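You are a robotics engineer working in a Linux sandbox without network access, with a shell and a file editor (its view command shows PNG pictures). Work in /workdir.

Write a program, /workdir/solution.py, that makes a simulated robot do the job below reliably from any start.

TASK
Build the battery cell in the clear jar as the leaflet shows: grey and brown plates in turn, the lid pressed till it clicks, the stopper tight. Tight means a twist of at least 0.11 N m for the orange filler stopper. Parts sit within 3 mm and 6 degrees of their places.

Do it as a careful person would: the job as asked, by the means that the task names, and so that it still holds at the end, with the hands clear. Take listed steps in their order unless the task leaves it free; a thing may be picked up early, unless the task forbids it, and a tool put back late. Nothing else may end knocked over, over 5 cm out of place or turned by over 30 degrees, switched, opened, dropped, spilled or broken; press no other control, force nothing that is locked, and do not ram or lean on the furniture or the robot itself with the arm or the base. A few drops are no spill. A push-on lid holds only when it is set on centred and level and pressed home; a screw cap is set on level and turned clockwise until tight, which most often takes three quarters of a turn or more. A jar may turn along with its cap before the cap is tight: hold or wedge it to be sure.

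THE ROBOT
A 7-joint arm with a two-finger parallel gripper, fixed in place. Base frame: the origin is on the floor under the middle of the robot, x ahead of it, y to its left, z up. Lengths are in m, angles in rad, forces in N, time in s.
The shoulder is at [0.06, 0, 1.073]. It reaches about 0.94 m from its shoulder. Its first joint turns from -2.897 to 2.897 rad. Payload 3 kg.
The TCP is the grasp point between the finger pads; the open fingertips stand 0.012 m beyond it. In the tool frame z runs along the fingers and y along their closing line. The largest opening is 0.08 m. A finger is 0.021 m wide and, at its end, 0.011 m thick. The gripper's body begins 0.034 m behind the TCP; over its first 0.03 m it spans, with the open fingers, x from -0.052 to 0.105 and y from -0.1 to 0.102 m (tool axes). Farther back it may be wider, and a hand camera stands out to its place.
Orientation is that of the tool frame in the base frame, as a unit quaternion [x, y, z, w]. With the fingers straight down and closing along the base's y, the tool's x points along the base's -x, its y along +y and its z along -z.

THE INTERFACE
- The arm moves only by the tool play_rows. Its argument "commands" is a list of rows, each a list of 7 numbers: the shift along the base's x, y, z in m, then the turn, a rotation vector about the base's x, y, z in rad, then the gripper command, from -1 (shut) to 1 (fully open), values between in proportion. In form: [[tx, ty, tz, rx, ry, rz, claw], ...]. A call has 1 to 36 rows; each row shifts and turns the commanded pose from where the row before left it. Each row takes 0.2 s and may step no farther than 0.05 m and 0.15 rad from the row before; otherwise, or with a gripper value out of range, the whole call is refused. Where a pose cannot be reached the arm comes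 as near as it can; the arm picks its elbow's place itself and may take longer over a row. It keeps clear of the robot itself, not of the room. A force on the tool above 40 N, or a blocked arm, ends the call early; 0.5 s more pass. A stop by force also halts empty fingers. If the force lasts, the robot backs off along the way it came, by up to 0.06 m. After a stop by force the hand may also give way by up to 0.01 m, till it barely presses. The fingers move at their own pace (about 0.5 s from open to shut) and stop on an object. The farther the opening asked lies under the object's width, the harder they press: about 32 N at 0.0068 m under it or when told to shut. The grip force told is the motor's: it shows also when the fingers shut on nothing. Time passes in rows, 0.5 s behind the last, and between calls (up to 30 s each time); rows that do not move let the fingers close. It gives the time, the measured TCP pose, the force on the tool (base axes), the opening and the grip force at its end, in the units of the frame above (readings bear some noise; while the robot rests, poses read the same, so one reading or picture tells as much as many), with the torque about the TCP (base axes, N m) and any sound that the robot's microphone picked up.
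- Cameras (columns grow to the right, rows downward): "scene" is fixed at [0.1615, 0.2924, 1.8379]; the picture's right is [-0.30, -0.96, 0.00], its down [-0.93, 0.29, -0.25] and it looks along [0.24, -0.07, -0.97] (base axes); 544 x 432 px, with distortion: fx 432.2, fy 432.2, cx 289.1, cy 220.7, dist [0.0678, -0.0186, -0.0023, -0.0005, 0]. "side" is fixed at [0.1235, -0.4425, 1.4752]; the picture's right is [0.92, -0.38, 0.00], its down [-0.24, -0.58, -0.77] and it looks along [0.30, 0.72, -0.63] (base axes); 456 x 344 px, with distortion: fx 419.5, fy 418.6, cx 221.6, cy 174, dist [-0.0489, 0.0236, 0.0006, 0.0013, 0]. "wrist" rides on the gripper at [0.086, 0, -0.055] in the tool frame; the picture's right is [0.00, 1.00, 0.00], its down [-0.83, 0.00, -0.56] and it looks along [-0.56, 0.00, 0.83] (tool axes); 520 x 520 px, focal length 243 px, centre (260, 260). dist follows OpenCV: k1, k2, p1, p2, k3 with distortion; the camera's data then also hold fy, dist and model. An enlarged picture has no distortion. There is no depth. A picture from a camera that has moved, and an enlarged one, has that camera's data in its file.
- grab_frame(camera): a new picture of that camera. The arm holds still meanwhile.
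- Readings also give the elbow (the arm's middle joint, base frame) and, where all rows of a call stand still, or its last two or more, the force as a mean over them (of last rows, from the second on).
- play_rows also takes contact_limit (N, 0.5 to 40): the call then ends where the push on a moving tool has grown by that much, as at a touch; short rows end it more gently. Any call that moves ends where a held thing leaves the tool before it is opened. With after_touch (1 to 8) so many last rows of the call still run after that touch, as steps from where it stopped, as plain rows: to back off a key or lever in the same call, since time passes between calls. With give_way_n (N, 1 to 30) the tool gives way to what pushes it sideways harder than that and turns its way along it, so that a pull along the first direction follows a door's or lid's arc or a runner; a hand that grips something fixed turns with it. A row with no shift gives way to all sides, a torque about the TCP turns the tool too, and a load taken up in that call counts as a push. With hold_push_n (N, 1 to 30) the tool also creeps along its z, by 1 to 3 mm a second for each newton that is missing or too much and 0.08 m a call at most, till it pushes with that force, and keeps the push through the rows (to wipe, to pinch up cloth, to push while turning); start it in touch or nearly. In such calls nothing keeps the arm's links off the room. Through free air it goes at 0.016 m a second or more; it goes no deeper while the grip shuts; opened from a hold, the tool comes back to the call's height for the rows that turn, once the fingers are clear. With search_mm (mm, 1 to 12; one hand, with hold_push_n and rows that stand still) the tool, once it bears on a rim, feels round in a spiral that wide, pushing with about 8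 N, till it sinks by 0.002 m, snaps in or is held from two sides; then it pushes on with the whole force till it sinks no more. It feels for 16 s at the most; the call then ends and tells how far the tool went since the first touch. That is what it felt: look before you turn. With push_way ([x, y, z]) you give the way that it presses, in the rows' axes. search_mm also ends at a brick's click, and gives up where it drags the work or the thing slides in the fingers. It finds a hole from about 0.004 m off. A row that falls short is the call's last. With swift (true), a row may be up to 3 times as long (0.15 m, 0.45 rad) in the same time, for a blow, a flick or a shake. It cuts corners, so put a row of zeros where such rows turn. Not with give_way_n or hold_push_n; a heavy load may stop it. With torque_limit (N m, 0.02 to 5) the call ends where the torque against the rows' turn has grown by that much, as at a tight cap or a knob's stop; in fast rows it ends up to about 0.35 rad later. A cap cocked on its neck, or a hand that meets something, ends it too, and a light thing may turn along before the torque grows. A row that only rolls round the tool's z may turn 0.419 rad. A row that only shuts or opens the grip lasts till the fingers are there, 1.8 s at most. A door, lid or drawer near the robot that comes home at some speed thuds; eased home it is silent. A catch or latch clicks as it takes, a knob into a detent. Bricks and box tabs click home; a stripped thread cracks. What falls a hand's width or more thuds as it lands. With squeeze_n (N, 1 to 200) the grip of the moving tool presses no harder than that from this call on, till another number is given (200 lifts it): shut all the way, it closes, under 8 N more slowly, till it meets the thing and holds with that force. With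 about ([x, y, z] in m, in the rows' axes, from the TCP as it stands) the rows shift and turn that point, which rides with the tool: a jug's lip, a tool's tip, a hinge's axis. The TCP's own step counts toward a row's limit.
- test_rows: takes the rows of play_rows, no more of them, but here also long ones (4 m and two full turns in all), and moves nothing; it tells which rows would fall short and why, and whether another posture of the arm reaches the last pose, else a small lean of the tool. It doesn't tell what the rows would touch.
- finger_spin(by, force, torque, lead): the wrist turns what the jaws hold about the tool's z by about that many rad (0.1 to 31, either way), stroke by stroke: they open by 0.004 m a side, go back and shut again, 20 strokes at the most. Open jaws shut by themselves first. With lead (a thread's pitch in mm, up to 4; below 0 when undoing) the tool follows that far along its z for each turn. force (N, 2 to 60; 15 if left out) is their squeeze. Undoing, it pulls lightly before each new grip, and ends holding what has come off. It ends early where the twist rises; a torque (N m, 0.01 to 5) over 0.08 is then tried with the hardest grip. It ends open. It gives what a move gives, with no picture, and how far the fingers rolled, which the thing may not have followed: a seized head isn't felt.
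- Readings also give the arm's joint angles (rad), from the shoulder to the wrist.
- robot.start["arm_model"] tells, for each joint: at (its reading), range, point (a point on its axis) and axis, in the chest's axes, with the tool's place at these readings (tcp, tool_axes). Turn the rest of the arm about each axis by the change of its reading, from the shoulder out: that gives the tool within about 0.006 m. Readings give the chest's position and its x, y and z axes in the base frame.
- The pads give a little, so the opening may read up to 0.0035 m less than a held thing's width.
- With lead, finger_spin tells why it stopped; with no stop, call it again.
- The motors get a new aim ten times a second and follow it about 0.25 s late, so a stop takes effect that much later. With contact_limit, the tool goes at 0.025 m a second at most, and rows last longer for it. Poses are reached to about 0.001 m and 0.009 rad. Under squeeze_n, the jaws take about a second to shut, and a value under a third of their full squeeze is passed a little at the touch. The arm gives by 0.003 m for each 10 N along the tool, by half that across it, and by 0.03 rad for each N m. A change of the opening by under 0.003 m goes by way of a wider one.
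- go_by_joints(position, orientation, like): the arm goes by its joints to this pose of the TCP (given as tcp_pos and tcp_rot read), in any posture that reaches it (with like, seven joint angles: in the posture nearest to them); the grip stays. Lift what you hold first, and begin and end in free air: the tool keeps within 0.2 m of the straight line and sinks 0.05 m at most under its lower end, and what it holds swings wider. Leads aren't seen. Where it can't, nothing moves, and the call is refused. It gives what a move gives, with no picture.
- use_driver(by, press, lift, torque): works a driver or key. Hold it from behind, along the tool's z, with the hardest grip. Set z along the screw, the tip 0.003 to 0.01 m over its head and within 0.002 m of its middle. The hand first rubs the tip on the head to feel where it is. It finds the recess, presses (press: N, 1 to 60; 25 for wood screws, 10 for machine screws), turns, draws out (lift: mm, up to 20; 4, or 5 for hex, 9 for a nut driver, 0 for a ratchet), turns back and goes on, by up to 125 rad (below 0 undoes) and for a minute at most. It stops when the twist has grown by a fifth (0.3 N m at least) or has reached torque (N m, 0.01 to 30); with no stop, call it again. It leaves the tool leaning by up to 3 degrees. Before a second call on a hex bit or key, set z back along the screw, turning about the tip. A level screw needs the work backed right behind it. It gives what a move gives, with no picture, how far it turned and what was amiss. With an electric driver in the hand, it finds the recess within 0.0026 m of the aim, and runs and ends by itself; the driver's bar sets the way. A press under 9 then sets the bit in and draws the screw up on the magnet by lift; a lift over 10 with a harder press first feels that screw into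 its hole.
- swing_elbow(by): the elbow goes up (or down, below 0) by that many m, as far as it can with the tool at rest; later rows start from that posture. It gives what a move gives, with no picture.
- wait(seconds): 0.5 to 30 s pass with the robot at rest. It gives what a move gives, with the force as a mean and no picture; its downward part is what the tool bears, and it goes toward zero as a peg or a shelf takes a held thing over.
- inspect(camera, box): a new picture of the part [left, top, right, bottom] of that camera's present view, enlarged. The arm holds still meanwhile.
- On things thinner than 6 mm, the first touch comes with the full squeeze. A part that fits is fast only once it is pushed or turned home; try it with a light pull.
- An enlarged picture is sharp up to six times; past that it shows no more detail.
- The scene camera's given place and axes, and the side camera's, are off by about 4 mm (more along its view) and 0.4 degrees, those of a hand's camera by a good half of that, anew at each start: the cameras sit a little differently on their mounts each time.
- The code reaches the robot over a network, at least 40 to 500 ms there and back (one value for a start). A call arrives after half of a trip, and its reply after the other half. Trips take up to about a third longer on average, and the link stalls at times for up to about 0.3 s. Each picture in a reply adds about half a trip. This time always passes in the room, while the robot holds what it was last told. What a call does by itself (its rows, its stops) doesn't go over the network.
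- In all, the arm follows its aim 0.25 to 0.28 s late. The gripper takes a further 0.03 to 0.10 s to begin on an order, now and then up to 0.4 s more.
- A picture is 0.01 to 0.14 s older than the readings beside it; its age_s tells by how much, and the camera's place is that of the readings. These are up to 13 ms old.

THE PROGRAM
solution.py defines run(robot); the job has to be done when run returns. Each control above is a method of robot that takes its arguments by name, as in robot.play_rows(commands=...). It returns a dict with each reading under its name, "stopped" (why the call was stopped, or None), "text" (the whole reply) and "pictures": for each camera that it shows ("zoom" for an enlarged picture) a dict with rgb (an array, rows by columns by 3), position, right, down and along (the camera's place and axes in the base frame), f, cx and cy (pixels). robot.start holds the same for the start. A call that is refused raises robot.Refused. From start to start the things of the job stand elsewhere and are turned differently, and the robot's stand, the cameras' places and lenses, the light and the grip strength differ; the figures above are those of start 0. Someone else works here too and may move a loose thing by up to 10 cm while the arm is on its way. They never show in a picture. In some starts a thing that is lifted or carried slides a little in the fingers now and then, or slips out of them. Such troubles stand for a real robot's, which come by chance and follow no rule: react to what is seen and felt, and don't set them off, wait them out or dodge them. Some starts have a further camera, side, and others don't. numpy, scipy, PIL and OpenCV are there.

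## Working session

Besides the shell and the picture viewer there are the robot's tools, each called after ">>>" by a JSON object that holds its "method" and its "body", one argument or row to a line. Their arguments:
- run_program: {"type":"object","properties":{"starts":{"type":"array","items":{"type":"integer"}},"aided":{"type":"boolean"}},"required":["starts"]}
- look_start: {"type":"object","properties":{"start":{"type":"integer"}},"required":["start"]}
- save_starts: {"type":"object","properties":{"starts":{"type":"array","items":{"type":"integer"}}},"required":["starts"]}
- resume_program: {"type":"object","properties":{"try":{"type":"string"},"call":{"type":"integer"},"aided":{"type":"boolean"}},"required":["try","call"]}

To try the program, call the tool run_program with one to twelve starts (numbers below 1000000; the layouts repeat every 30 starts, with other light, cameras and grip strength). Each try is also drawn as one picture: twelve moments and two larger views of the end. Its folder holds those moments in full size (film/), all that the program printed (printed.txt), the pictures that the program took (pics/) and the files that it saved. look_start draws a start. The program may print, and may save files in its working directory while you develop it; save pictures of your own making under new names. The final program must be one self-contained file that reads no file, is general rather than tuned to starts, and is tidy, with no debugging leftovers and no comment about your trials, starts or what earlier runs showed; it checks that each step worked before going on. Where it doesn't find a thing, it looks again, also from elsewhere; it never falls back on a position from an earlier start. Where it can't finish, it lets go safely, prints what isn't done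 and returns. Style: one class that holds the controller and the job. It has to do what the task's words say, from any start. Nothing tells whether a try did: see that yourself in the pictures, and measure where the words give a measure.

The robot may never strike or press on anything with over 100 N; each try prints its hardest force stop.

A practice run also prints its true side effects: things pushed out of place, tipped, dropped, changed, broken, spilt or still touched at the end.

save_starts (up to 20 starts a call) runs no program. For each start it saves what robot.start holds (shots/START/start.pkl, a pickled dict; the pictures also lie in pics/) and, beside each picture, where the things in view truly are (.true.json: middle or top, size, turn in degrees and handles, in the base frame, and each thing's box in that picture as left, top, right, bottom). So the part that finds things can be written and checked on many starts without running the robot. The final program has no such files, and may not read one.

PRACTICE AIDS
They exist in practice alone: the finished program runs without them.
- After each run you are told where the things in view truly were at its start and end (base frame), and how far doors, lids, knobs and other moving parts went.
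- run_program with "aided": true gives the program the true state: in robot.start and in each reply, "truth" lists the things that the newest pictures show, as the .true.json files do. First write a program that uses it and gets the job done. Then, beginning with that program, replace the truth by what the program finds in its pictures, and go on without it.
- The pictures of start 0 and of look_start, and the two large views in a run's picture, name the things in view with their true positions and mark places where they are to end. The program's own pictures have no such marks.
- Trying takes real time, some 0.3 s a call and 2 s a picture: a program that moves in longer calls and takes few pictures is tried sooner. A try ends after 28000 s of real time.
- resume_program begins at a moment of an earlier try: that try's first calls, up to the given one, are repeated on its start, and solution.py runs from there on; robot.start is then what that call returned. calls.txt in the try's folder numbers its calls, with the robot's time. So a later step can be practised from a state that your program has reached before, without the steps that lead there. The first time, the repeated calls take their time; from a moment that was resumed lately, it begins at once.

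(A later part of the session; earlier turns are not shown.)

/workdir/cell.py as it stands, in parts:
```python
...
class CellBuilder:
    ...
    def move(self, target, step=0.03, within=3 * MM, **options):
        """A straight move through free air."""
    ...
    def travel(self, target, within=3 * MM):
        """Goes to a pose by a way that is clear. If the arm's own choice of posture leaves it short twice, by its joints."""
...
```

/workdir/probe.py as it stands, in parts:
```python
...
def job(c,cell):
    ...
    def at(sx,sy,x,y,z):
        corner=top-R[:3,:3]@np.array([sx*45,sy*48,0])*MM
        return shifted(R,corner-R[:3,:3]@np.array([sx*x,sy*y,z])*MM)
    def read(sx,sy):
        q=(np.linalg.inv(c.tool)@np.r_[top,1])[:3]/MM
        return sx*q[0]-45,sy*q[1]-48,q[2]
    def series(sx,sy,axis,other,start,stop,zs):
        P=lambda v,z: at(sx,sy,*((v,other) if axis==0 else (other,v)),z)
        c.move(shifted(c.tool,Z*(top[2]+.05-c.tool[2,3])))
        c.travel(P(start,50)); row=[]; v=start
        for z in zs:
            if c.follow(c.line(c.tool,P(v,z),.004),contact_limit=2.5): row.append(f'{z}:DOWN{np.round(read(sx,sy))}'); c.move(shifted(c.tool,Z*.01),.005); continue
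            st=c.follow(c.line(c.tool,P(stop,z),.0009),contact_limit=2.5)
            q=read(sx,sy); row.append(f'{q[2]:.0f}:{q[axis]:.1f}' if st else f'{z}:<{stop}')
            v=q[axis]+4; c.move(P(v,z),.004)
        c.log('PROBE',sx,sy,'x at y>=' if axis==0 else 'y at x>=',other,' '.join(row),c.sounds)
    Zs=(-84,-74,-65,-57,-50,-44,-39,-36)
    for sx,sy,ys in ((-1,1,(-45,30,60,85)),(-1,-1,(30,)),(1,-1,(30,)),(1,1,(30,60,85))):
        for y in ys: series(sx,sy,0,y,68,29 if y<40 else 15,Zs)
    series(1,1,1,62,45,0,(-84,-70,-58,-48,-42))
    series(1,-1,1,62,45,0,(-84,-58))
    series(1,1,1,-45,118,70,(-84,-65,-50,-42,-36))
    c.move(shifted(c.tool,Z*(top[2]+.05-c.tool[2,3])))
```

```bash
cd /workdir; python3 - <<'E'
s=open('probe.py').read()
s=s.replace("        c.travel(P(start,50)); row=[]; v=start","        c.move(P(start,50)); row=[]; v=start")
s=s.replace("    Zs=(","    c.travel(at(-1,1,68,30,50))\n    Zs=(").replace("(-45,30,60,85)","(30,60,85)")
open('probe.py','w').write(s)
E
```

```text
(no output)
```

>>> {"method": "run_program", "body": {
  "starts": [5]
}}

```text
start 5: the program ran to its end; ended at 394 s after 211 calls; force stops 0; side effects: none; picture: runs/049_start5/film.png
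truly, at the start (base frame, m): grey negative plate middle [0.38, 0.384, 0.794], turned -82.0 degrees; grey negative plate middle [0.419, 0.39, 0.794], turned -82.0 degrees; grey negative plate middle [0.459, 0.396, 0.794], turned -82.0 degrees; grey negative plate middle [0.499, 0.401, 0.794], turned -82.0 degrees; grey negative plate middle [0.538, 0.407, 0.794], turned -82.0 degrees; long post strap middle [0.46, 0.53, 0.758], turned 96.0 degrees; brown positive plate middle [0.388, -0.046, 0.794], turned -56.0 degrees; brown positive plate middle [0.421, -0.024, 0.794], turned -56.0 degrees; brown positive plate middle [0.455, -0.002, 0.794], turned -56.0 degrees; brown positive plate middle [0.488, 0.02, 0.794], turned -56.0 degrees; short post strap middle [0.364, -0.239, 0.758], turned 142.0 degrees; black cell lid middle [0.633, -0.018, 0.767], turned -113.0 degrees; orange filler stopper middle [0.678, 0.219, 0.754], turned 171.0 degrees; grey plate board middle [0.459, 0.396, 0.753], turned -82.0 degrees; clear cell jar middle [0.46, 0.2, 0.792], turned -90.0 degrees
truly, at the end (base frame, m): grey negative plate middle [0.493, 0.201, 0.808], turned -90.0 degrees; grey negative plate middle [0.476, 0.201, 0.808], turned -90.0 degrees; grey negative plate middle [0.46, 0.201, 0.808], turned -90.0 degrees; grey negative plate middle [0.444, 0.2, 0.808], turned -90.0 degrees; grey negative plate middle [0.428, 0.2, 0.808], turned -90.0 degrees; long post strap middle [0.46, 0.225, 0.867], turned 90.0 degrees; brown positive plate middle [0.484, 0.201, 0.808], turned -90.0 degrees; brown positive plate middle [0.468, 0.201, 0.808], turned -90.0 degrees; brown positive plate middle [0.452, 0.201, 0.808], turned -90.0 degrees; brown positive plate middle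 [0.436, 0.2, 0.808], turned -90.0 degrees; short post strap middle [0.461, 0.176, 0.867], turned -91.0 degrees; black cell lid middle [0.46, 0.2, 0.854], turned -90.0 degrees; orange filler stopper middle [0.678, 0.219, 0.754], turned 171.0 degrees; clear cell jar middle [0.46, 0.2, 0.792], turned -90.0 degrees; vent rest middle [0.605, 0.12, 0.748], turned -90.0 degrees; grey plate board middle [0.459, 0.396, 0.753], turned -82.0 degrees
```

```bash
cd /workdir; d=$(ls -d runs/*_start5 | tail -1); echo $d; grep "PROBE\|Error\|Trace\|HEARD\|seated lid" $d/log.txt; tail -2 $d/log.txt
```

```text
runs/049_start5
[73|390] HEARD snap
[74|392] seated lid [-0.1 -0.4  0.5  0.2  0.3 -0.3]
Traceback (most recent call last):
RuntimeError: there is no clear way
RuntimeError: there is no clear way
real 443 cpu 59 MB 291
```

```bash
cd /workdir; ls; wc -l src/*.py; diff -rq src /tmp/src_044; cat src/b_models.py
```

```text
__pycache__
build.py
cell.py
dev.py
devrun.py
dims.py
drops.py
ed.py
fall.py
fallback_027.py
final.py
final_044.py
inject_wrapper.py
lg
mc.py
meas.py
off.py
pics
probe.py
reg.py
runs
sheet.py
shots
sm
solution.py
src
start0
sv.py
truths.py
  192 src/a_geo.py
  184 src/b_models.py
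  228 src/c_init.py
  245 src/d_see.py
  330 src/e_find.py
  492 src/f_job.py
 1671 total
Files src/b_models.py and /tmp/src_044/b_models.py differ
Files src/f_job.py and /tmp/src_044/f_job.py differ


def plate_shape(colour):
    solids = [(colour, block((-40, 40), (-2, 2), (0, 68))), (colour, block((18, 32), (-2, 2), (68, 95)))]
    if colour == BROWN:
        solids += [(CREAM, block((-40, 40), (side * 2, side * 2.03), (0, 52))) for side in (-1, 1)]
    return make_shape(*solids)


def rack_shape(slots):
    return make_shape((WOOD, block((-55, 55), (-20 * slots - 5, 20 * slots + 5), (0, 26))))


def strap_shape(length, colour):
    return make_shape((LEAD, block((-11, 11), (-length / 2, length / 2), (0, 12))),
                      (LEAD, drum((6.3, 6.3, 5), (12, 34.5, 36))), (colour, drum(4.8, (36, 36.1))))


def jar_shape():
    ribs = [(ANY, np.vstack([block(xs, (y - 1.4, y + 1.4), (8, 70)), block(xs, (y - 0.35, y + 0.35), [77])]))
            for xs in ((-41, -35), (35, 41)) for y in range(-36, 37, 8)]
    labels = [(colour, block(xs, (-42.35, -42.3), (45.8, 65.8))) for colour, xs in ((BLUE, (-35, -15)), (RED, (15, 35)))]
    return make_shape((GLASS, block((-45, 45), (-42, 42), (0, 80))), *ribs, *labels)


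def lid_shape():
    prints = [solid for colour, side in ((BLUE, -1), (RED, 1)) for solid in (
        (colour, drum(11.5, (41, 41.1), 25 * side)), (ANY, drum(7.6, (41.1, 41.2), 25 * side)),
        (colour, block((21 * side, 39 * side), (-37, -19), (41, 41.1))))]
    return make_shape((BLACK, block((-48, 48), (-45, 45), (0, 41))), (BLACK, drum(11.8, (41, 55))), *prints)


SHAPES = {
    "base": make_shape((WOOD, block((-75, 75), (-70, 70), (0, 11))), (WOOD, block((-62, 62), (-58, 58), (11, 33))),
                       (GLASS, block((-46, 46), (-43, 43), (12, 92))),
                       *[(GLASS, block((75 * side, 97 * side), (-12, 12), (0, 6))) for side in (-1, 1)]),  # its steel tabs
    "jar": jar_shape(),
    "grey rack": rack_shape(5),
    "brown rack": rack_shape(4),
    "grey plate": plate_shape(LEAD),
    "brown plate": plate_shape(BROWN),
    "long strap": strap_shape(73, BLUE),
    "short strap": strap_shape(57, RED),
    "lid": lid_shape(),
    "stopper": make_shape((ORANGE, drum((6.1, 7.1, 7.1), (0, 1, 9.1))), (ORANGE, drum((14.15, 14.15, 7), (9.1, 26.3, 28.3)))),
    "leaflet": make_shape((CREAM, block((-215, 215), (0, 3), (0, 305)))),
    "rest": make_shape((WOOD, block((-30, 30), (-30, 30), (0, 15))), (ANY, drum(7.3, (15, 15.1)))),
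}
SHANK = (ANY, block((-10.5, 10.5), (4, 19), (-13, -6))), (ANY, block((-11, 11), (8, 26), (-34, -13)))
FINGER = make_shape((ANY, block((-9, 9), (0, 16.5), (-6, 12))), *SHANK)  # what it hides in a picture
FINGER_HULL = make_shape((ANY, block((-9, 9), (0, 12), (-6, 12))), (ANY, block((-10.5, 10.5), (0, 8), (-34, -6))), *SHANK)
HAND = make_shape((ANY, block((-22, 22), (-103, 103), (-55, -33))), (ANY, block((-33, 33), (-105, 105), (-105, -55))),
                  (ANY, block((-55, -22), (-25, 25), (-92, -39))), (ANY, block((22, 72), (-12, 12), (-100, -64))),
                  (ANY, block((72, 113), (-18, 18), (-90, -46))), (ANY, block((-50, 50), (-90, 90), (-160, -105))),
                  (ANY, block((-60, -33), (-60, 60), (-105, -65))))

# Tint (red over green, blue over green, brightness; as logarithms, against the table's) of each colour.
PALETTE = [(np.float32(mean), 1 / np.float32(scatter)) for mean, scatter in (
    ((0.02, -0.012, -0.25), (0.03, 0.022, 0.4)),  # table
    ((0.365, -0.475, -0.45), (0.035, 0.055, 0.35)),  # wood
    ((0.135, -0.1, -0.65), (0.03, 0.025, 0.45)),  # lead
    ((0.12, -0.08, -1.25), (0.028, 0.024, 0.38)),  # black
    ((0.48, -0.33, -1.25), (0.05, 0.04, 0.35)),  # brown
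    ((0.185, -0.21, -0.15), (0.035, 0.028, 0.33)),  # cream
    ((1.2, -0.21, -0.55), (0.22, 0.06, 0.3)),  # red
    ((-0.27, 0.38, -0.52), (0.1, 0.1, 0.3)),  # blue
    ((0.76, -0.88, -0.42), (0.06, 0.12, 0.3)))]  # orange
CRUISE = 0.09  # longer ways keep above all that stands this high, known or not
HOVER = 0.075  # the hand first stops this far before a grasp
APPROACH, RELEASE = 14 * MM, 7 * MM  # the fingers open by this much more than a part is wide
TABLE_HEIGHT = 0.74  # a first guess; the close look at the jar measures it
# Balls round the arm: back along the tool and radius; back along the forearm, out along the wrist's axis and radius.
WRIST_BALLS = np.array([(180, 62), (240, 60)]) * MM
FOREARM_BALLS = np.array([(0, 5, 68), (0, 80, 62), (60, 85, 52), (120, 70, 52), (180, 35, 65), (250, 0, 72), (360, 0, 100)]) * MM
MOUNT_SPREAD = np.array([2.5 * MM, 2.5 * MM, 3.5 * MM, 0.3 * DEG, 0.3 * DEG, 0.3 * DEG])

# How a thing can rest on the table, as turns from upright.
RESTS = {kind: [(0, 0, 0)] for kind in SHAPES}
RESTS["leaflet"] = [X * -30.4 * DEG]
RESTS["stopper"] += [X * 90 * DEG, X * 180 * DEG]
RESTS["lid"] += [X * 180 * DEG]
RESTS["long strap"] = RESTS["short strap"] = [(0, 0, 0), Y * 90 * DEG]
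RESTS["grey plate"] = RESTS["brown plate"] = [X * 90 * DEG, X * -90 * DEG]
# How a part may be set down to be taken anew. An overturned lid is righted by way of its side.
STANDS = {kind: rests[:2] for kind, rests in RESTS.items()}
STANDS["long strap"] = STANDS["short strap"] = [axis * 90 * DEG for axis in (0 * Y, Y, -Y)]
STANDS["lid"] = [axis * 90 * DEG for axis in (0 * X, X, Y, -X, -Y)]


def grip(centre, closing, lean, width, approach=-Z, floor=None, back=0.0, twist=0, room=APPROACH, feel=0.0, hang=False, cost=0.0):
    """The two ways, in a part's frame, to shut along `closing` on `centre` (mm), leaning about that line.
    `take` is the tool's pose as it shuts, `tool` its pose as it carries the part.

    With a `floor` the fingertips stay just above it; with `feel` they then feel their way on by so many mm.
    With a `twist` the hand comes turned by so many degrees, and the part may turn into line as the fingers shut.
    With `hang` the part is to swing upright between the fingers afterwards."""
    def tool(at, side, ahead):
        matrix = pose(at * MM)
        matrix[:3, :3] = np.column_stack([np.cross(side, ahead), side, ahead])
        return matrix

    centre, ahead = np.array(centre, float), Rotation.from_rotvec(closing * lean * DEG).apply(approach)
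    at = centre - back * ahead
    if floor is not None:
        at -= approach * (at @ approach + floor + 1.5 + 12 * np.cos(lean * DEG) + 9 * abs(np.sin(lean * DEG)))
    return [SimpleNamespace(take=tool(at, side, ahead) @ pose(turn=Z * twist * DEG), twist=twist * DEG, feel=approach * feel * MM,
                            tool=tool(centre + 8 * Z, side, -Z) if hang else tool(at, side, ahead), centre=centre * MM,
                            width=width * MM, opening=min(width * MM + room, 0.08), release=min((width + 3) * MM + RELEASE, 0.08),
                            hang=hang, cost=cost + (lean / 60) ** 2)
            for side in (closing, -closing)]


def compass(step):
    """Level directions over half a turn, so many degrees apart."""
    return [np.array([np.cos(angle), np.sin(angle), 0]) for angle in np.arange(0, 180, step) * DEG]


ROUND = compass(15)
PLATE_GRIPS = [g for lean in range(-90, 91, 15) for g in grip((25, 0, 88), X, lean, 14)]
STRAP_GRIPS = [g for lean in range(-30, 31, 10) for g in grip((0, 0, 6), X, lean, 22, floor=0, cost=2)] + [
    g for way, lean in product(ROUND, range(-45, 46, 15)) for g in grip((0, 0, 25), way, lean, 12.6, floor=13)]
GRIPS = {
    "grey plate": PLATE_GRIPS, "brown plate": PLATE_GRIPS, "long strap": STRAP_GRIPS, "short strap": STRAP_GRIPS,
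    "lid": [g for way, lean in product(ROUND, range(-50, 51, 10)) for g in grip((0, 0, 48), way, lean, 23.6, floor=41.3)],
    "stopper": [g for way, lean in product(ROUND, range(-130, 131, 10)) for g in grip((0, 0, 18), way, lean, 28.6, back=3.5)],
}

# Less certain grips, for parts that have fallen over or lie where the usual grips don't reach them.
FALLEN_PLATE_GRIPS = [
    *(g for side, (lean, cost) in product((1, -1), ((0, 9), (25, 7), (40, 6), (-25, 9), (-40, 9)))
      for g in grip((25, 0, 79.5), X, side * lean, 14, -side * Y, floor=-1.5, feel=4, hang=True, cost=cost)),
    *(g for face, x, lean in product((Y, -Y), (0, -15), (0, -25, 25))
      for g in grip((x, 0, 34), Z, lean, 68, face, floor=-1.5, feel=4, cost=6)),
    *(g for y, lean in product((-5, 5), range(-60, 61, 20)) for g in grip((25, y, 88), X, lean, 14, cost=4)),
    *(g for x, z, inwards, span in ((25, 88, 0, 75), (-5, 62, -15, 45), (-33, 62, -45, 60), (33, 34, 105, 30), (-33, 34, -90, 45),
                                    (33, 7, 135, 60), (-33, 7, -135, 60), (0, 7, 180, 45))
      for lean in range(-span, span + 1, 15)
      for g in grip((x, 0, z), Y, lean, 4, pose(turn=Y * inwards * DEG)[:3, :3] @ -Z, room=10 * MM, cost=4))]
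FALLEN_STRAP_GRIPS = [
    *(g for way, side, lean, (back, room, cost) in product(ROUND, (1, -1), range(0, 46, 15), ((6, 14, 3), (8, 11, 3), (8.5, 8, 5)))
      for g in grip((0, 0, 25), way, side * lean, 12.6, np.cross(way, Z) * side, back=back, room=room * MM, cost=cost)),
    *(g for face, y, lean in product((X, -X), (-20, 20), range(-45, 46, 15))
      for g in grip((0, y, 6), Z, lean, 12, face, floor=-9, room=9 * MM, cost=7))]
OVERTURNED_LID_GRIPS = [g for wall, lean in product((X, Y, -X, -Y), (0, 25, -25, 35, -35, 45, -45))
                        for g in grip(wall * (46, 43, 0) + np.cross(Z, wall) * lean / 3.5 + 3 * Z, wall, lean, 4.5, Z, cost=3)]
CRAMPED_STOPPER_GRIPS = [
    *(g for way, lean in product(compass(7.5), range(-40, 41, 5))
      for g in grip((0, 0, 18), way, lean, 28.6, back=11, room=8 * MM, cost=3.5)),
    *(g for way, lean, twist, (back, cost) in product(ROUND, range(-135, 136, 15), (0, -20, 20), ((7, 3), (11, 4.5)))
      for g in grip((0, 0, 18), way, lean, 28.6, back=back, twist=twist, room=(8 + abs(twist) / 5) * MM, cost=cost)),
    *(g for way, side, lean, twist in product(ROUND, (1, -1), range(60, 121, 15), (-35, 35))
      for g in grip((0, 0, 18), way, side * lean, 28.6, back=7, twist=twist, cost=6)),
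    *(g for way, side, twist, (back, cost) in product(ROUND, (1, -1), range(-30, 31, 15), ((4, 3), (8, 5)))
      for g in grip((0, 0, 14), Z, 0, 28.3, way * side, back=back, twist=twist, room=13 * MM, cost=cost + (twist / 25) ** 2))]
SPARE_GRIPS = {
    "grey plate": FALLEN_PLATE_GRIPS, "brown plate": FALLEN_PLATE_GRIPS,
    "long strap": FALLEN_STRAP_GRIPS, "short strap": FALLEN_STRAP_GRIPS,
    "lid": OVERTURNED_LID_GRIPS, "stopper": CRAMPED_STOPPER_GRIPS,
}


def berths(host, at, turn, depth, symmetry=1, slides=(0,)):
    """Where a part goes: its place (mm) and turn (degrees) in the frame of the thing that takes it, from how
    high above that place (mm) this thing already guides it, and how far (mm) it may be left to slide by itself."""
    return [SimpleNamespace(host=host, at=pose((at + slide * Z) * MM, Z * (turn + 360 * k / symmetry) * DEG),
                            depth=(depth - slide) * MM, slide=slide * MM, cost=slide / 4)
            for slide in slides for k in range(symmetry)]


# The parts in the leaflet's order, each with its seats. The plates go from the back slot to the front one.
STEPS = [(("grey plate", "brown plate")[k % 2], berths("jar", (0, 32 - 8 * k, 8), (180, 0)[k % 2], 69, slides=(0, 10, 20, 30)))
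         for k in range(9)] + [
    ("long strap", berths("jar", (-25, 0, 97), 0, 7, 2)), ("short strap", berths("jar", (25, 0, 97), 0, 7, 2)),
    ("lid", berths("jar", (0, 0, 74), 0, 22)), ("stopper", berths("lid", (0, 0, 53.5), 0, 4, 24))]
JAR_SLOTS = [berth for y in range(-32, 33, 8) for berth in berths("jar", (0, y, 8), 0, 69, 2)]
CENTRE_OF_PLATE = SHAPES["grey plate"].middle[None]
ATTEMPTS, COLLISIONS = 16, 4  # the job is given up after so many tries at one step, or collisions in all
TWIST, PITCH = 0.16, 3  # the stopper is turned until this torque (N m); its thread's pitch (mm)
STOPPER_WIDTH = 28.6 * MM
SPIN_START = -1.7  # the last joint's angle from which it has room for whole strokes
SCREWED_DOWN = 49 * MM  # a tight stopper stands no higher over the lid's rim
LOOSE_SQUEEZES = (10, 7, 5, 4)  # N: enough to hold a part, too little to keep it from swinging
AWKWARD = 5  # a grip that strains more is avoided if there is another way
DETOUR = 6  # the cost of setting a part down to take it anew, as against the strain of a grip
```

```bash
cd /workdir; cp final_044.py solution.py; cat src/f_job.py
```

```text
    # ------------------------------------------------------------------ planning grasps

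    def strain(self, tools, thing, opening, width):
        """How awkward it is to come to these tool poses and to leave them, with the fingers open and with them
        shut to `width`; infinite where it can't be done."""
        others = self.obstacles([thing])
        cost = np.full(len(tools), np.inf)
        which = np.flatnonzero(self.hand_gaps(tools, opening, self.table_box()) > 0.3 * MM)
        room = np.full(len(tools), 0.05)
        for back, gape in ((0, opening), (0, width), (0.02, opening), (0.045, opening), (HOVER, opening)):
            room[which] = np.minimum(room[which], self.hand_gaps(tools[which] @ pose(-Z * back), gape, others))
            which = which[room[which] > 1.5 * MM]
        if len(which):
            stations = np.concatenate([tools[which], tools[which] @ pose(-Z * HOVER), shifted(tools[which], Z * HOVER)])
            joints, reachable = self.inverse(stations)
            reachable &= self.arm_gaps(joints, tuple(np.concatenate(pair) for pair in zip(others, self.table_box()))) > 0.005
            joints = joints.reshape(3, -1, 7)
            reachable = reachable.reshape(3, -1).all(0) & (np.ptp(joints, axis=0).max(1) < 1)
            tilt = np.arccos(np.clip(-tools[which, 2, 2], -1, 1))
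            cost[which] = np.where(reachable, (tilt / (25 * DEG)) ** 2 + (tilt / (50 * DEG)) ** 4 + ((joints[0, :, 6] + 0.4) / 2.5) ** 2
                                   + 3 * np.maximum(1 - room[which] / 0.015, 0) ** 2, np.inf)
        return cost

    def grip_costs(self, thing, grips, places, taking):
        """The strain of taking the thing, or of letting go of it, by each grip in each of these poses."""
        costs = np.zeros((len(grips), len(places)))
        gapes = np.array([(g.opening if taking else g.release, g.width) for g in grips])
        for gape in np.unique(gapes, axis=0):
            which = np.flatnonzero((gapes == gape).all(1))
            tools = np.array([at @ (grips[k].take if taking else grips[k].tool) for k in which for at in places])
            costs[which] = self.strain(tools, thing, *gape).reshape(len(which), -1)
        return costs

    def best_pair(self, thing, grips, costs, berths):
        """Of grips with their costs so far, and berths for the thing, the cheapest pair: (cost, grip, berth)."""
        best = (np.inf, None, None)
        order = np.argsort(costs)[:np.isfinite(costs).sum() if berths else 0]
        extra = np.array([berth.cost for berth in berths])
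        for some in np.array_split(order, len(order) * len(berths) // 200 + 1):
            if len(some) and costs[some[0]] + extra.min() + 0.2 < best[0]:
                total = self.grip_costs(thing, [grips[k] for k in some], [self.where(berth) for berth in berths], False)
                total += costs[some, None] + extra
                row, column = np.unravel_index(total.argmin(), total.shape)
                best = min(best, (total[row, column], grips[some[row]], berths[column]), key=lambda entry: entry[0])
        return best

    def takes(self, thing):
        """The grips for a thing as it lies, and what each of them costs. After mishaps, chance varies the choice."""
        grips, costs = [], []
        for more in (GRIPS[thing.kind], SPARE_GRIPS[thing.kind]):
            if min(costs, default=np.inf) > AWKWARD:
                grips += more
                costs += list(self.grip_costs(thing, more, [thing.pose], True)[:, 0] + [g.cost for g in more])
        return grips, costs + self.random.uniform(0, 1.5 * min(thing.losses, 4), len(costs))

    def hemmed_in(self, stopper):
        """Whether the stopper is easier to take now than when the finished cell stands beside it."""
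        if not 0 < self.from_jar(stopper) < 0.2:
            return False
        parts = [thing for thing in self.things.values() if thing.kind in GRIPS and thing is not stopper]
        poses, seats = [part.pose for part in parts], dict(STEPS)
        for part in parts:
            part.pose = self.where(seats[part.kind][0])
        later = self.takes(stopper)[1].min()
        for part, at in zip(parts, poses):
            part.pose = at
        self.log("hemmed", later, later > AWKWARD and self.takes(stopper)[1].min())
        return later > AWKWARD and self.takes(stopper)[1].min() < later - 1

    def free_spots(self, thing, count=3, apart=0.14, within=np.inf):
        """A few points on the table with much room round them; best where it was bare from the start."""
        points, from_edge, bare = self.chart
        room = np.minimum(point_gaps(points, self.obstacles([thing])).min(1), from_edge - 0.01) - thing.shape.radius
        awkward = np.abs(np.linalg.norm((points - self.shoulder)[:, :2], axis=1) - 0.53)
        merit = (np.minimum(room, 0.08) + 0.3 * np.minimum(bare - thing.shape.radius, 0.02) - 1.5 * awkward ** 2
                 - 0.1 * np.linalg.norm(points - self.things["base"].pose[:3, 3], axis=1))
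        useful = room > 0.01 if within == np.inf else np.linalg.norm(points - self.middle(thing), axis=1) < within
        spots = []
        for point in points[useful][np.argsort(-merit[useful])]:
            if len(spots) < count and all(np.linalg.norm(point - spot) > apart for spot in spots):
                spots.append(point)
        return spots

    def stands(self, thing, seats):
        """Berths in which a part can be set down to be taken anew, each with the cost of going on from there."""
        stands = self.free_slots(thing)
        for spot, rest, yaw in product(self.free_spots(thing), STANDS[thing.kind], np.arange(0, 360, 30) * DEG):
            at = pose(turn=Z * yaw) @ pose(turn=rest)
            at[:3, 3] = spot - [*(at[:2, :3] @ thing.shape.middle), lowest(thing.shape, at) - 1.5 * MM]
            stands.append(SimpleNamespace(host="base", at=np.linalg.inv(self.things["base"].pose) @ at, depth=0, slide=0))
        seat_costs = self.grip_costs(thing, GRIPS[thing.kind], [self.where(seat) for seat in seats[::len(seats) // 8 + 1]], False).min(1)
        order = np.argsort(seat_costs + [g.cost for g in GRIPS[thing.kind]])[:80]
        grips = [GRIPS[thing.kind][k] for k in order]
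        if stands:
            costs = self.grip_costs(thing, grips, [self.where(stand) for stand in stands], True)
            for stand, cost in zip(stands, (costs.T + seat_costs[order] + [g.cost for g in grips]).min(1)):
                stand.cost = DETOUR + min(cost, self.random.uniform(40, 50))
        return stands

    def plan(self, thing, grips, costs, seats, aside):
        """The best grip and the berth to go to with it: a seat, unless a detour is easier or the thing is to go `aside`."""
        best = self.best_pair(thing, grips, costs, [] if aside else seats)
        if best[0] > costs.min() + DETOUR + 3:
            best = min(best, self.best_pair(thing, grips, costs, self.stands(thing, seats)), key=lambda entry: entry[0])
        self.log("plan", thing.name, round(best[0], 2), best[1] and (round(best[1].width, 4), best[1].tool[:3, 2], best[2].host))
        return best[1:]

    def choose(self, parts, seats, aside):
        """The part to take next and its grip: one that lies about goes first, unless it has proved hard to take.
        One that is in the jar has to go first, as it may be in the way."""
        def turn(thing):
            if thing.rack:
                return 3 + np.linalg.norm(self.middle(thing) - self.shoulder)
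            return thing.losses if self.from_jar(thing) > 0.07 else -1

        for thing in sorted(parts, key=turn):
            grips, costs = self.takes(thing)
            if np.isfinite(costs.min()):
                return thing, self.plan(thing, grips, costs, seats, aside)[0] or grips[costs.argmin()]
            if self.from_jar(thing) < 0.045:
                break
        for other in self.placed():  # a thing that fell may have pushed the loose parts beside it
            if other.kind in GRIPS and not (other is thing or other.rack or other.done):
                if gaps_between(boxes_of(thing.shape, thing.pose[None]), boxes_of(other.shape, other.pose))[0] < 0.01:
                    self.study(other)
        if self.from_jar(thing) > 0.07 and not thing.rack and thing.losses > 2:
            self.drag(thing)
        self.lose(thing, "can't be taken as it lies")

    # ------------------------------------------------------------------ handling parts

    def hold(self, thing, at, hang, askew):
        """Notes that the fingers are shut on a thing, which sits so in the tool's frame."""
        self.opening, thing.rack, thing.done = 0.0, None, False
        self.held = SimpleNamespace(thing=thing, at=at, width=self.width, askew=askew, tries=0, squeezes=list(LOOSE_SQUEEZES) * hang)

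    def pick(self, thing, chosen):
        """Takes hold of a thing, looking at it twice on the way, and lifts it clear."""
        self.opening = chosen.opening
        self.travel(thing.pose @ chosen.take @ pose(-Z * HOVER))
        view = self.confirm(thing, spread(4, 0.5, 1, 4), 8 * MM)
        if view:
            self.move(thing.pose @ chosen.take @ pose(-Z * 0.028), 0.005, contact_limit=8)
        if not view or not self.confirm(thing, spread(1, 0.5, 1, 1), 3 * MM, [view]):
            self.lose(thing, "is not where it was")
        target = thing.pose @ chosen.take
        self.follow([target @ pose(-Z * back) for back in np.linspace(0.026, 0, 8)], contact_limit=5)
        if 1.3 * MM < self.off(target) < 3.5 * MM:
            self.follow([target], contact_limit=5)
        if self.off(target) < 3.5 * MM:
            if chosen.feel.any():
                self.follow(self.line(self.tool, shifted(target, thing.pose[:3, :3] @ chosen.feel), 0.5 * MM), contact_limit=3)
            self.set_opening(0)
        self.log("grip", thing.name, self.width, difference(target, self.tool) / spread(1, 1, 1, 1))
        if not max(chosen.width - 4 * MM, MM) < self.width < chosen.width + (2.5 + 12 * abs(chosen.twist)) * MM:
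            self.back_off(chosen.opening)
            self.lose(thing, "is not between the fingers")
        askew = chosen.twist != 0 and self.width > chosen.width + MM
        self.hold(thing, pose(turn=Z * (0 if askew else chosen.twist)) @ np.linalg.inv(self.tool) @ thing.pose, chosen.hang, askew)
        self.held.at[1, 3] -= place(self.held.at, chosen.centre[None])[0, 1]
        heights = np.array([shifted(self.tool, Z * rise) for rise in np.arange(0.035, 0.16, 0.01)])
        clear = gaps_between(boxes_of(thing.shape, heights @ self.held.at), self.obstacles([thing])) > 0.02
        self.move(heights[clear.argmax()], 0.012)

    def drag(self, thing):
        """Draws a thing that no grip reaches towards where there is more room, pressing on it with the fingers shut."""
        centre, half = thing.shape.boxes[0]
        eye = centre + thing.pose[2, :3]
        rays = centre + half * np.vstack([0 * X, block(*[(-0.7, 0.7)] * 3)]) - eye
        tops = place(thing.pose, eye + rays / cast(thing.shape, eye, rays)[0][:, None])
        tips = [25 * X, -25 * X] + [lean * Y for lean in (0, 25, -25, 45, -45)]
        tools = np.array([pose(top, Z * yaw * DEG) @ pose(turn=tip * DEG) @ DOWN @ pose(-Z * 0.012)
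                          for top, yaw, tip in product(tops, range(0, 360, 15), tips)])
        tools[:, 2, 3] += 12 * MM * np.linalg.norm(tools[:, :2, 2], axis=1)
        off_centre = 3 * (np.arange(len(tools)) >= len(tools) / len(tops))
        best = np.argsort(self.strain(tools, thing, 0, 0) + off_centre)[:25]
        for spot in self.free_spots(thing, 90, 0.025, 0.16):
            shifts = np.linspace(0, spot - tops[0], 19) * [1, 1, 0]
            room = gaps_between(boxes_of(thing.shape, np.array([shifted(thing.pose, by) for by in shifts])), self.obstacles([thing]))
            if room.min() < min(room[0], 3 * MM) - 2 * MM or np.linalg.norm(shifts[-1]) < 0.025:
                continue
            costs = np.max([self.strain(shifted(tools[best], by), thing, 0, 0) for by in shifts[::6]], axis=0) + off_centre[best]
            if np.isfinite(costs.min()):
                tool = tools[best[costs.argmin()]]
                self.log("drag", thing.name, tool[:3, 3] * 1000, shifts[-1] * 1000, tool[:3, 2])
                self.set_opening(0)
                self.travel(tool @ pose(-Z * HOVER))
                self.move(shifted(tool, Z * 0.005), 0.005, contact_limit=8)
                self.follow(self.line(self.tool, shifted(self.tool, -Z * 0.045), 0.8 * MM), contact_limit=3)
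                self.follow([shifted(self.tool, by - Z * 2.5 * MM) for by in shifts], contact_limit=20)
                self.log("dragged", self.tool[:3, 3] * 1000, self.force)
                thing.pose = shifted(thing.pose, shifts[-1])
                return self.move(shifted(self.tool, Z * HOVER), 0.015)

    def swung_poses(self, thing, view):
        """The likeliest few poses, by colour, into which the held thing may have slid or swung."""
        maps = [self.evidence(view, [other for other in self.placed() if other is not thing])]
        seats = self.held.at[None]
        for scale in (1, 0.3, 0.1):
            steps = self.random.normal(size=(3000, 6)) * [5 * MM, 0, 7 * MM, 0, 0.9, 0] * scale
            tries = nudged(np.eye(4), steps, 0.008 * Z) @ self.random.choice(seats, len(steps))
            scores = self.colour_score(thing.shape, self.tool @ tries, maps, by_pixels=True)[0]
            seats = tries[fittest(place(tries, thing.shape.middle[None])[:, 0], scores, 4 * MM, 30 if scale > 0.1 else 4)]
        return self.tool @ seats

    def measure_held(self, host=None, wide=False):
        """Finds how the held thing sits between the fingers, and follows the thing that it is to go into.
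        That it has slid is believed only if the picture bears this out well."""
        thing = self.held.thing
        view = self.look(thing, 0.1 if wide else 0.02)
        closing = self.tool[:3, 1]
        sideways = unit(np.cross(closing, -Z))
        axes = np.column_stack([sideways, closing, np.cross(sideways, closing)])
        before, found = self.tool @ self.held.at, []
        starts = [(before, False, 2.5 * MM), (before, True, 12 * MM)]
        starts += [(start, True, 5 * MM) for start in self.swung_poses(thing, view)] if wide else []
        for thing.pose, slid, reach in starts:
            doubt = spread(0.3, 0.4, 0.5, 0.5) + slid * np.array([1.5 * MM, 0.3 * MM, 6 * MM, 0.5 * DEG, 3 * DEG, DEG])
            support = self.fit(thing, [view], doubt, reach, axes)
            found.append((support - slid * max(0.05, (0.8 - support) / 2), thing.pose))
        merit, thing.pose = max(found, key=lambda entry: entry[0])
        share = self.judge(thing, [view])
        self.log("held", thing.name, [round(f[0], 2) for f in found], round(share, 2), (difference(before, thing.pose).reshape(2, 3) @ axes).ravel() / spread(1, 1, 1, 1))
        if merit < 0.25 or (not wide and (merit < 0.4 or share < 0.6)):
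            thing.pose = before
            if not wide:
                return self.measure_held(host, True)
        self.held.at = np.linalg.inv(self.tool) @ thing.pose
        if host in self.things and host != "base":
            self.refit(self.things[host], view)

    def go_over_free_spot(self):
        """Takes the held part to just over a free spot of the table, with the hand upright."""
        thing = self.held.thing
        tools = np.array([pose(spot, Z * yaw) @ DOWN for spot in self.free_spots(thing) for yaw in np.arange(0, 360, 30) * DEG])
        if len(tools) == 0:
            raise RuntimeError("there is no free spot on the table")
        tools[:, 2, 3] += max(place(self.held.at, thing.shape.corners)[:, 2].max(), 0.012) + 0.006
        target = tools[self.strain(tools, thing, self.held.width + RELEASE, self.held.width).argmin()]
        self.travel(shifted(target, Z * 0.02))
        self.follow(self.line(self.tool, target, 2 * MM), contact_limit=3)

    def lay_down(self):
        """Lets go of the held part on the table, as it is."""
        thing = self.held.thing
        self.go_over_free_spot()
        self.follow(self.line(self.tool, shifted(self.tool, -Z * 0.008), MM), contact_limit=3)
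        self.back_off(self.held.width + APPROACH)
        self.lose(thing, "had to be laid down")

    def let_hang(self):
        """Lifts the held part off a free spot with the grip eased, so that it swings upright."""
        thing = self.held.thing
        self.go_over_free_spot()
        self.squeeze(self.held.squeezes.pop(0))
        self.move(shifted(self.tool, Z * (self.table + 0.115 - self.tool[2, 3])), 0.005)
        self.squeeze(200)
        swing = np.arctan2(self.held.at[0, 2], -self.held.at[2, 2])
        thing.pose = self.tool @ nudged(np.eye(4), np.r_[0, 0, 0, Y * swing], 0.008 * Z) @ self.held.at
        self.held.at = np.linalg.inv(self.tool) @ thing.pose
        self.measure_held(wide=True)
        self.measure_held()

    def lower(self, berth):
        """Lowers the held thing into a berth by feel, trying a little to each side. True once it is there."""
        thing, depth = self.held.thing, berth.depth
        enough = 1.5 * MM if berth.host == "jar" else 3.5 * MM

        def tool_at(height, aside=np.zeros(3)):
            return shifted(self.where(berth) @ pose(aside), Z * height) @ np.linalg.inv(self.held.at)

        def left():
            return (thing.pose - self.where(berth))[2, 3]

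        self.travel(tool_at(depth + 0.025))
        for aside in np.array([(0, 0, 0), (0, 0, 0), (0, 1, 0), (0, -1, 0), (1, 0, 0), (-1, 0, 0)]) * MM:
            self.measure_held(berth.host)
            self.move(tool_at(depth + 0.005, aside), 0.005, contact_limit=8)
            if thing.kind == "stopper":
                self.squeeze(4)  # so that it can settle on its thread without prying at the lid
            for limit in (3, 5) if thing.kind == "stopper" else (6, 12, 16):
                heights = [left()]
                while heights[-1] > -3 * MM:
                    heights.append(heights[-1] - (5 * MM if 9 * MM < heights[-1] < depth - 8 * MM else 1.5 * MM))
                self.follow([tool_at(height, aside) for height in heights[1:]], contact_limit=limit)
                self.log("lower", thing.name, limit, round(left() / MM, 1), self.force, self.sounds)
                if left() > enough:
                    self.measure_held()
                if left() < enough:
                    return True
                if left() > depth - 4 * MM:
                    break
            if thing.kind == "stopper" and self.follow(self.line(self.tool, shifted(self.tool, Z * 5 * MM), 0.5 * MM), contact_limit=4):
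                return True  # its thread has caught
            self.move(shifted(self.tool, Z * (depth + 0.02 - left())), 0.008)
        return False

    def snapped(self):
        """Whether the lid was heard to snap on, and not to pop off since."""
        return self.sounds.rfind("snap") > self.sounds.rfind("pop")

    def press_home(self):
        """Presses down on the lid until it snaps."""
        for limit in (15, 25, 30):
            if not self.snapped():
                self.follow(self.line(self.tool, shifted(self.tool, -Z * 0.012), MM), contact_limit=limit)
                self.log("press", limit, self.tool[2, 3], self.force, self.sounds)

    def back_off(self, opening):
        """Opens the fingers and draws them back."""
        self.held = None
        self.set_opening(opening)
        self.move(self.tool @ pose(-Z * 0.045), 0.015)

    def set_down(self, berth):
        """Puts the held thing into a berth, lets go of it and looks where it is."""
        thing = self.held.thing
        if not self.lower(berth):
            raise RuntimeError(f"the {thing.name} does not go into its place")
        if thing.kind == "lid" and berth.host == "jar":
            self.press_home()
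        self.back_off(self.held.width + RELEASE)
        thing.pose = shifted(thing.pose, Z * (max((self.where(berth) - thing.pose)[2, 3], 0) - berth.slide))
        if not self.confirm(thing, spread(1.5, 1.5, 1.5, 1.5), 4 * MM):
            self.lose(thing, "did not stay where it was put")

    def seated(self, thing, seats):
        """Whether the thing's pose is that of a seat."""
        errors = [difference(self.where(seat) @ pose(thing.shape.middle), thing.pose @ pose(thing.shape.middle))
                  for seat in seats if not seat.slide]
        error = min(errors, key=lambda e: abs(e[5]))
        self.log("seated", thing.name, error / spread(1, 1, 1, 1)) if np.linalg.norm(error[:3]) < 0.02 else None
        if thing.kind == "lid":
            return self.snapped()
        if thing.kind == "stopper":
            return np.linalg.norm(error[:2]) < 4 * MM and error[2] < 4 * MM and np.linalg.norm(error[3:5]) < 10 * DEG
        return np.linalg.norm(error[:3]) < 2.8 * MM and np.linalg.norm(error[3:5]) < 4 * DEG and abs(error[5]) < 5.5 * DEG

    # ------------------------------------------------------------------ the job

    def put(self, seats, aside):
        """Brings the held part to a seat. If that fails twice, to where it can be taken anew; in the end it is just laid down."""
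        self.measure_held()
        while self.held.squeezes and self.held.at[2, 2] > -np.cos(33 * DEG):
            self.let_hang()
        self.held.tries += 1
        holding = SimpleNamespace(tool=np.linalg.inv(self.held.at), width=self.held.width, release=self.held.width + RELEASE)
        _, berth = self.plan(self.held.thing, [holding], np.zeros(1), seats, aside or self.held.askew or self.held.tries > 2)
        if berth and self.held.tries <= 4:
            self.set_down(berth)
        else:
            self.lay_down()

    def strap_knocked_off(self):
        """After a fall, looks whether the straps are still on, unless the lid covers them."""
        straps = [(self.things[kind], seats) for kind, seats in STEPS if "strap" in kind and self.things[kind].done]
        if self.shaken and self.from_jar(self.things["lid"]) > 0.06:
            for strap, seats in straps:
                strap.last = self.middle(strap)
                strap.done = self.study(strap) and self.seated(strap, seats)
        self.shaken = False
        return not all(strap.done for strap, _ in straps)

    def advance(self, kind, seats, aside):
        """Does the next thing that brings a part of this kind nearer to its seat, or `aside`.
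        True once one is there, or if an earlier step has to be done again."""
        parts = [thing for thing in self.things.values() if thing.kind == kind and not thing.done]
        if not self.held:
            for thing in parts:
                if thing.pose is None:
                    self.search(thing, seats)
                if self.strap_knocked_off():
                    return True
                if not aside and self.seated(thing, seats):
                    thing.done = True
                    return True
            if kind == "stopper" and not self.study(parts[0]):
                return False
            if aside and not self.hemmed_in(parts[0]):
                return True
            self.pick(*self.choose(parts, seats, aside))
        self.put(seats, aside)
        return False

    def persist(self, step, *arguments):
        """Repeats a step until it reports success."""
        trouble = "it did not succeed"
        for _ in range(ATTEMPTS):
            try:
                if step(*arguments):
                    return
            except (RuntimeError, ValueError, self.robot.Refused) as error:
                trouble = str(error)
                if self.collisions >= COLLISIONS:
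                    break
                print(f"Trying again, as {trouble}.")
        raise RuntimeError(trouble)

    def straddle(self, height, ways):
        """Brings the open fingers down round the stopper, to a height in the lid's frame, closing along that of the
        `ways` which leaves the wrist room to turn."""
        tools = self.things["lid"].pose @ np.array([g.tool for way in ways for g in grip((0, 0, height / MM), way, 0, 0)])
        self.opening = STOPPER_WIDTH + APPROACH
        costs = self.strain(tools, self.things["stopper"], self.opening, self.opening)
        costs += 5 * (self.inverse(tools)[0][:, 6] - SPIN_START) ** 2
        self.travel(tools[costs.argmin()] @ pose(-Z * 0.035), 0.6 * MM)
        self.move(tools[costs.argmin()], 0.005, 0.6 * MM, contact_limit=6)

    def press_lid_again(self):
        """Snaps a lid that has come loose on again, with a finger on either side of the stopper."""
        self.straddle(58 * MM, [Y])
        self.press_home()
        self.back_off(self.opening)
        self.confirm(self.things["lid"], spread(1, 2, 1, 1), 4 * MM)
        if not self.snapped():
            raise RuntimeError("the lid does not snap on")

    def stopper_height(self):
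        return (self.things["stopper"].pose - self.things["lid"].pose)[2, 3]

    def spin(self, by, **options):
        """Turns the stopper, holding it so high that the fingers pass over the posts, and measures it anew.
        Returns whether the twist rose."""
        stopper = self.things["stopper"]
        self.straddle(self.stopper_height() + 28.5 * MM, ROUND)
        reply = self.note(self.robot.finger_spin(by=by, lead=PITCH * np.sign(by), **options))
        self.log("spin", reply["stopped"], reply["fingers rolled"], self.joints)
        self.back_off(self.opening)
        if not self.confirm(stopper, spread(1, 4, 1, 1), 7 * MM) or not self.seated(stopper, STEPS[-1][1]):
            stopper.done = False
            self.lose(stopper, "is not on the filler neck")
        self.log("height", self.stopper_height())
        return "twist" in str(reply["stopped"])

    def tighten(self):
        """Screws the stopper in. True once it has gone down its thread and the twist has risen, with the lid on.
        A stopper that binds too early is turned back, and so is one that got tight on a loose lid."""
        if not self.things["stopper"].done:
            self.persist(self.advance, *STEPS[-1], False)
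        if not self.snapped():
            self.press_lid_again()
        if not self.spin(20, torque=TWIST):
            return False
        if not self.snapped():
            self.press_lid_again()
            self.spin(-1)
        elif self.stopper_height() > SCREWED_DOWN:
            self.spin(-2 * np.pi)
        else:
            return True

    def withdraw(self):
        """Sets down what the hand still holds, and takes the hand away from the work."""
        if self.held:
            self.put(dict(STEPS)[self.held.thing.kind], True)
        else:
            self.set_opening(max(self.width, self.opening))
            self.travel(pose(self.shoulder + [0.42 * np.cos(self.work), 0.42 * np.sin(self.work), 0.07], Z * self.work) @ DOWN, 0.01)
            return True

    def log(self, *words):
        pass

    def pending(self):
        """The steps that are still to do."""
        steps = list(STEPS)
        for thing in self.things.values():
            if thing.done:
                del steps[[kind for kind, _ in steps].index(thing.kind)]
        return steps

    def run(self):
        try:
            self.persist(self.survey)
            while self.pending():
                if not self.snapped() and self.hemmed_in(self.things["stopper"]):
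                    self.persist(self.advance, *STEPS[-1], True)
                self.persist(self.advance, *self.pending()[0], False)
            self.persist(self.tighten)
            print("The cell is built.")
        except RuntimeError as trouble:
            to_do = [f"the {kind}" for kind, _ in self.pending()] + ["tightening the stopper"]
            print(f"Giving up, as {trouble}. Not done: {', '.join(to_do)}.")
        try:
            self.persist(self.withdraw)
        except RuntimeError as trouble:
            print(f"The hand could not be cleared, as {trouble}.")


def run(robot):
    CellBuilder(robot).run()
```

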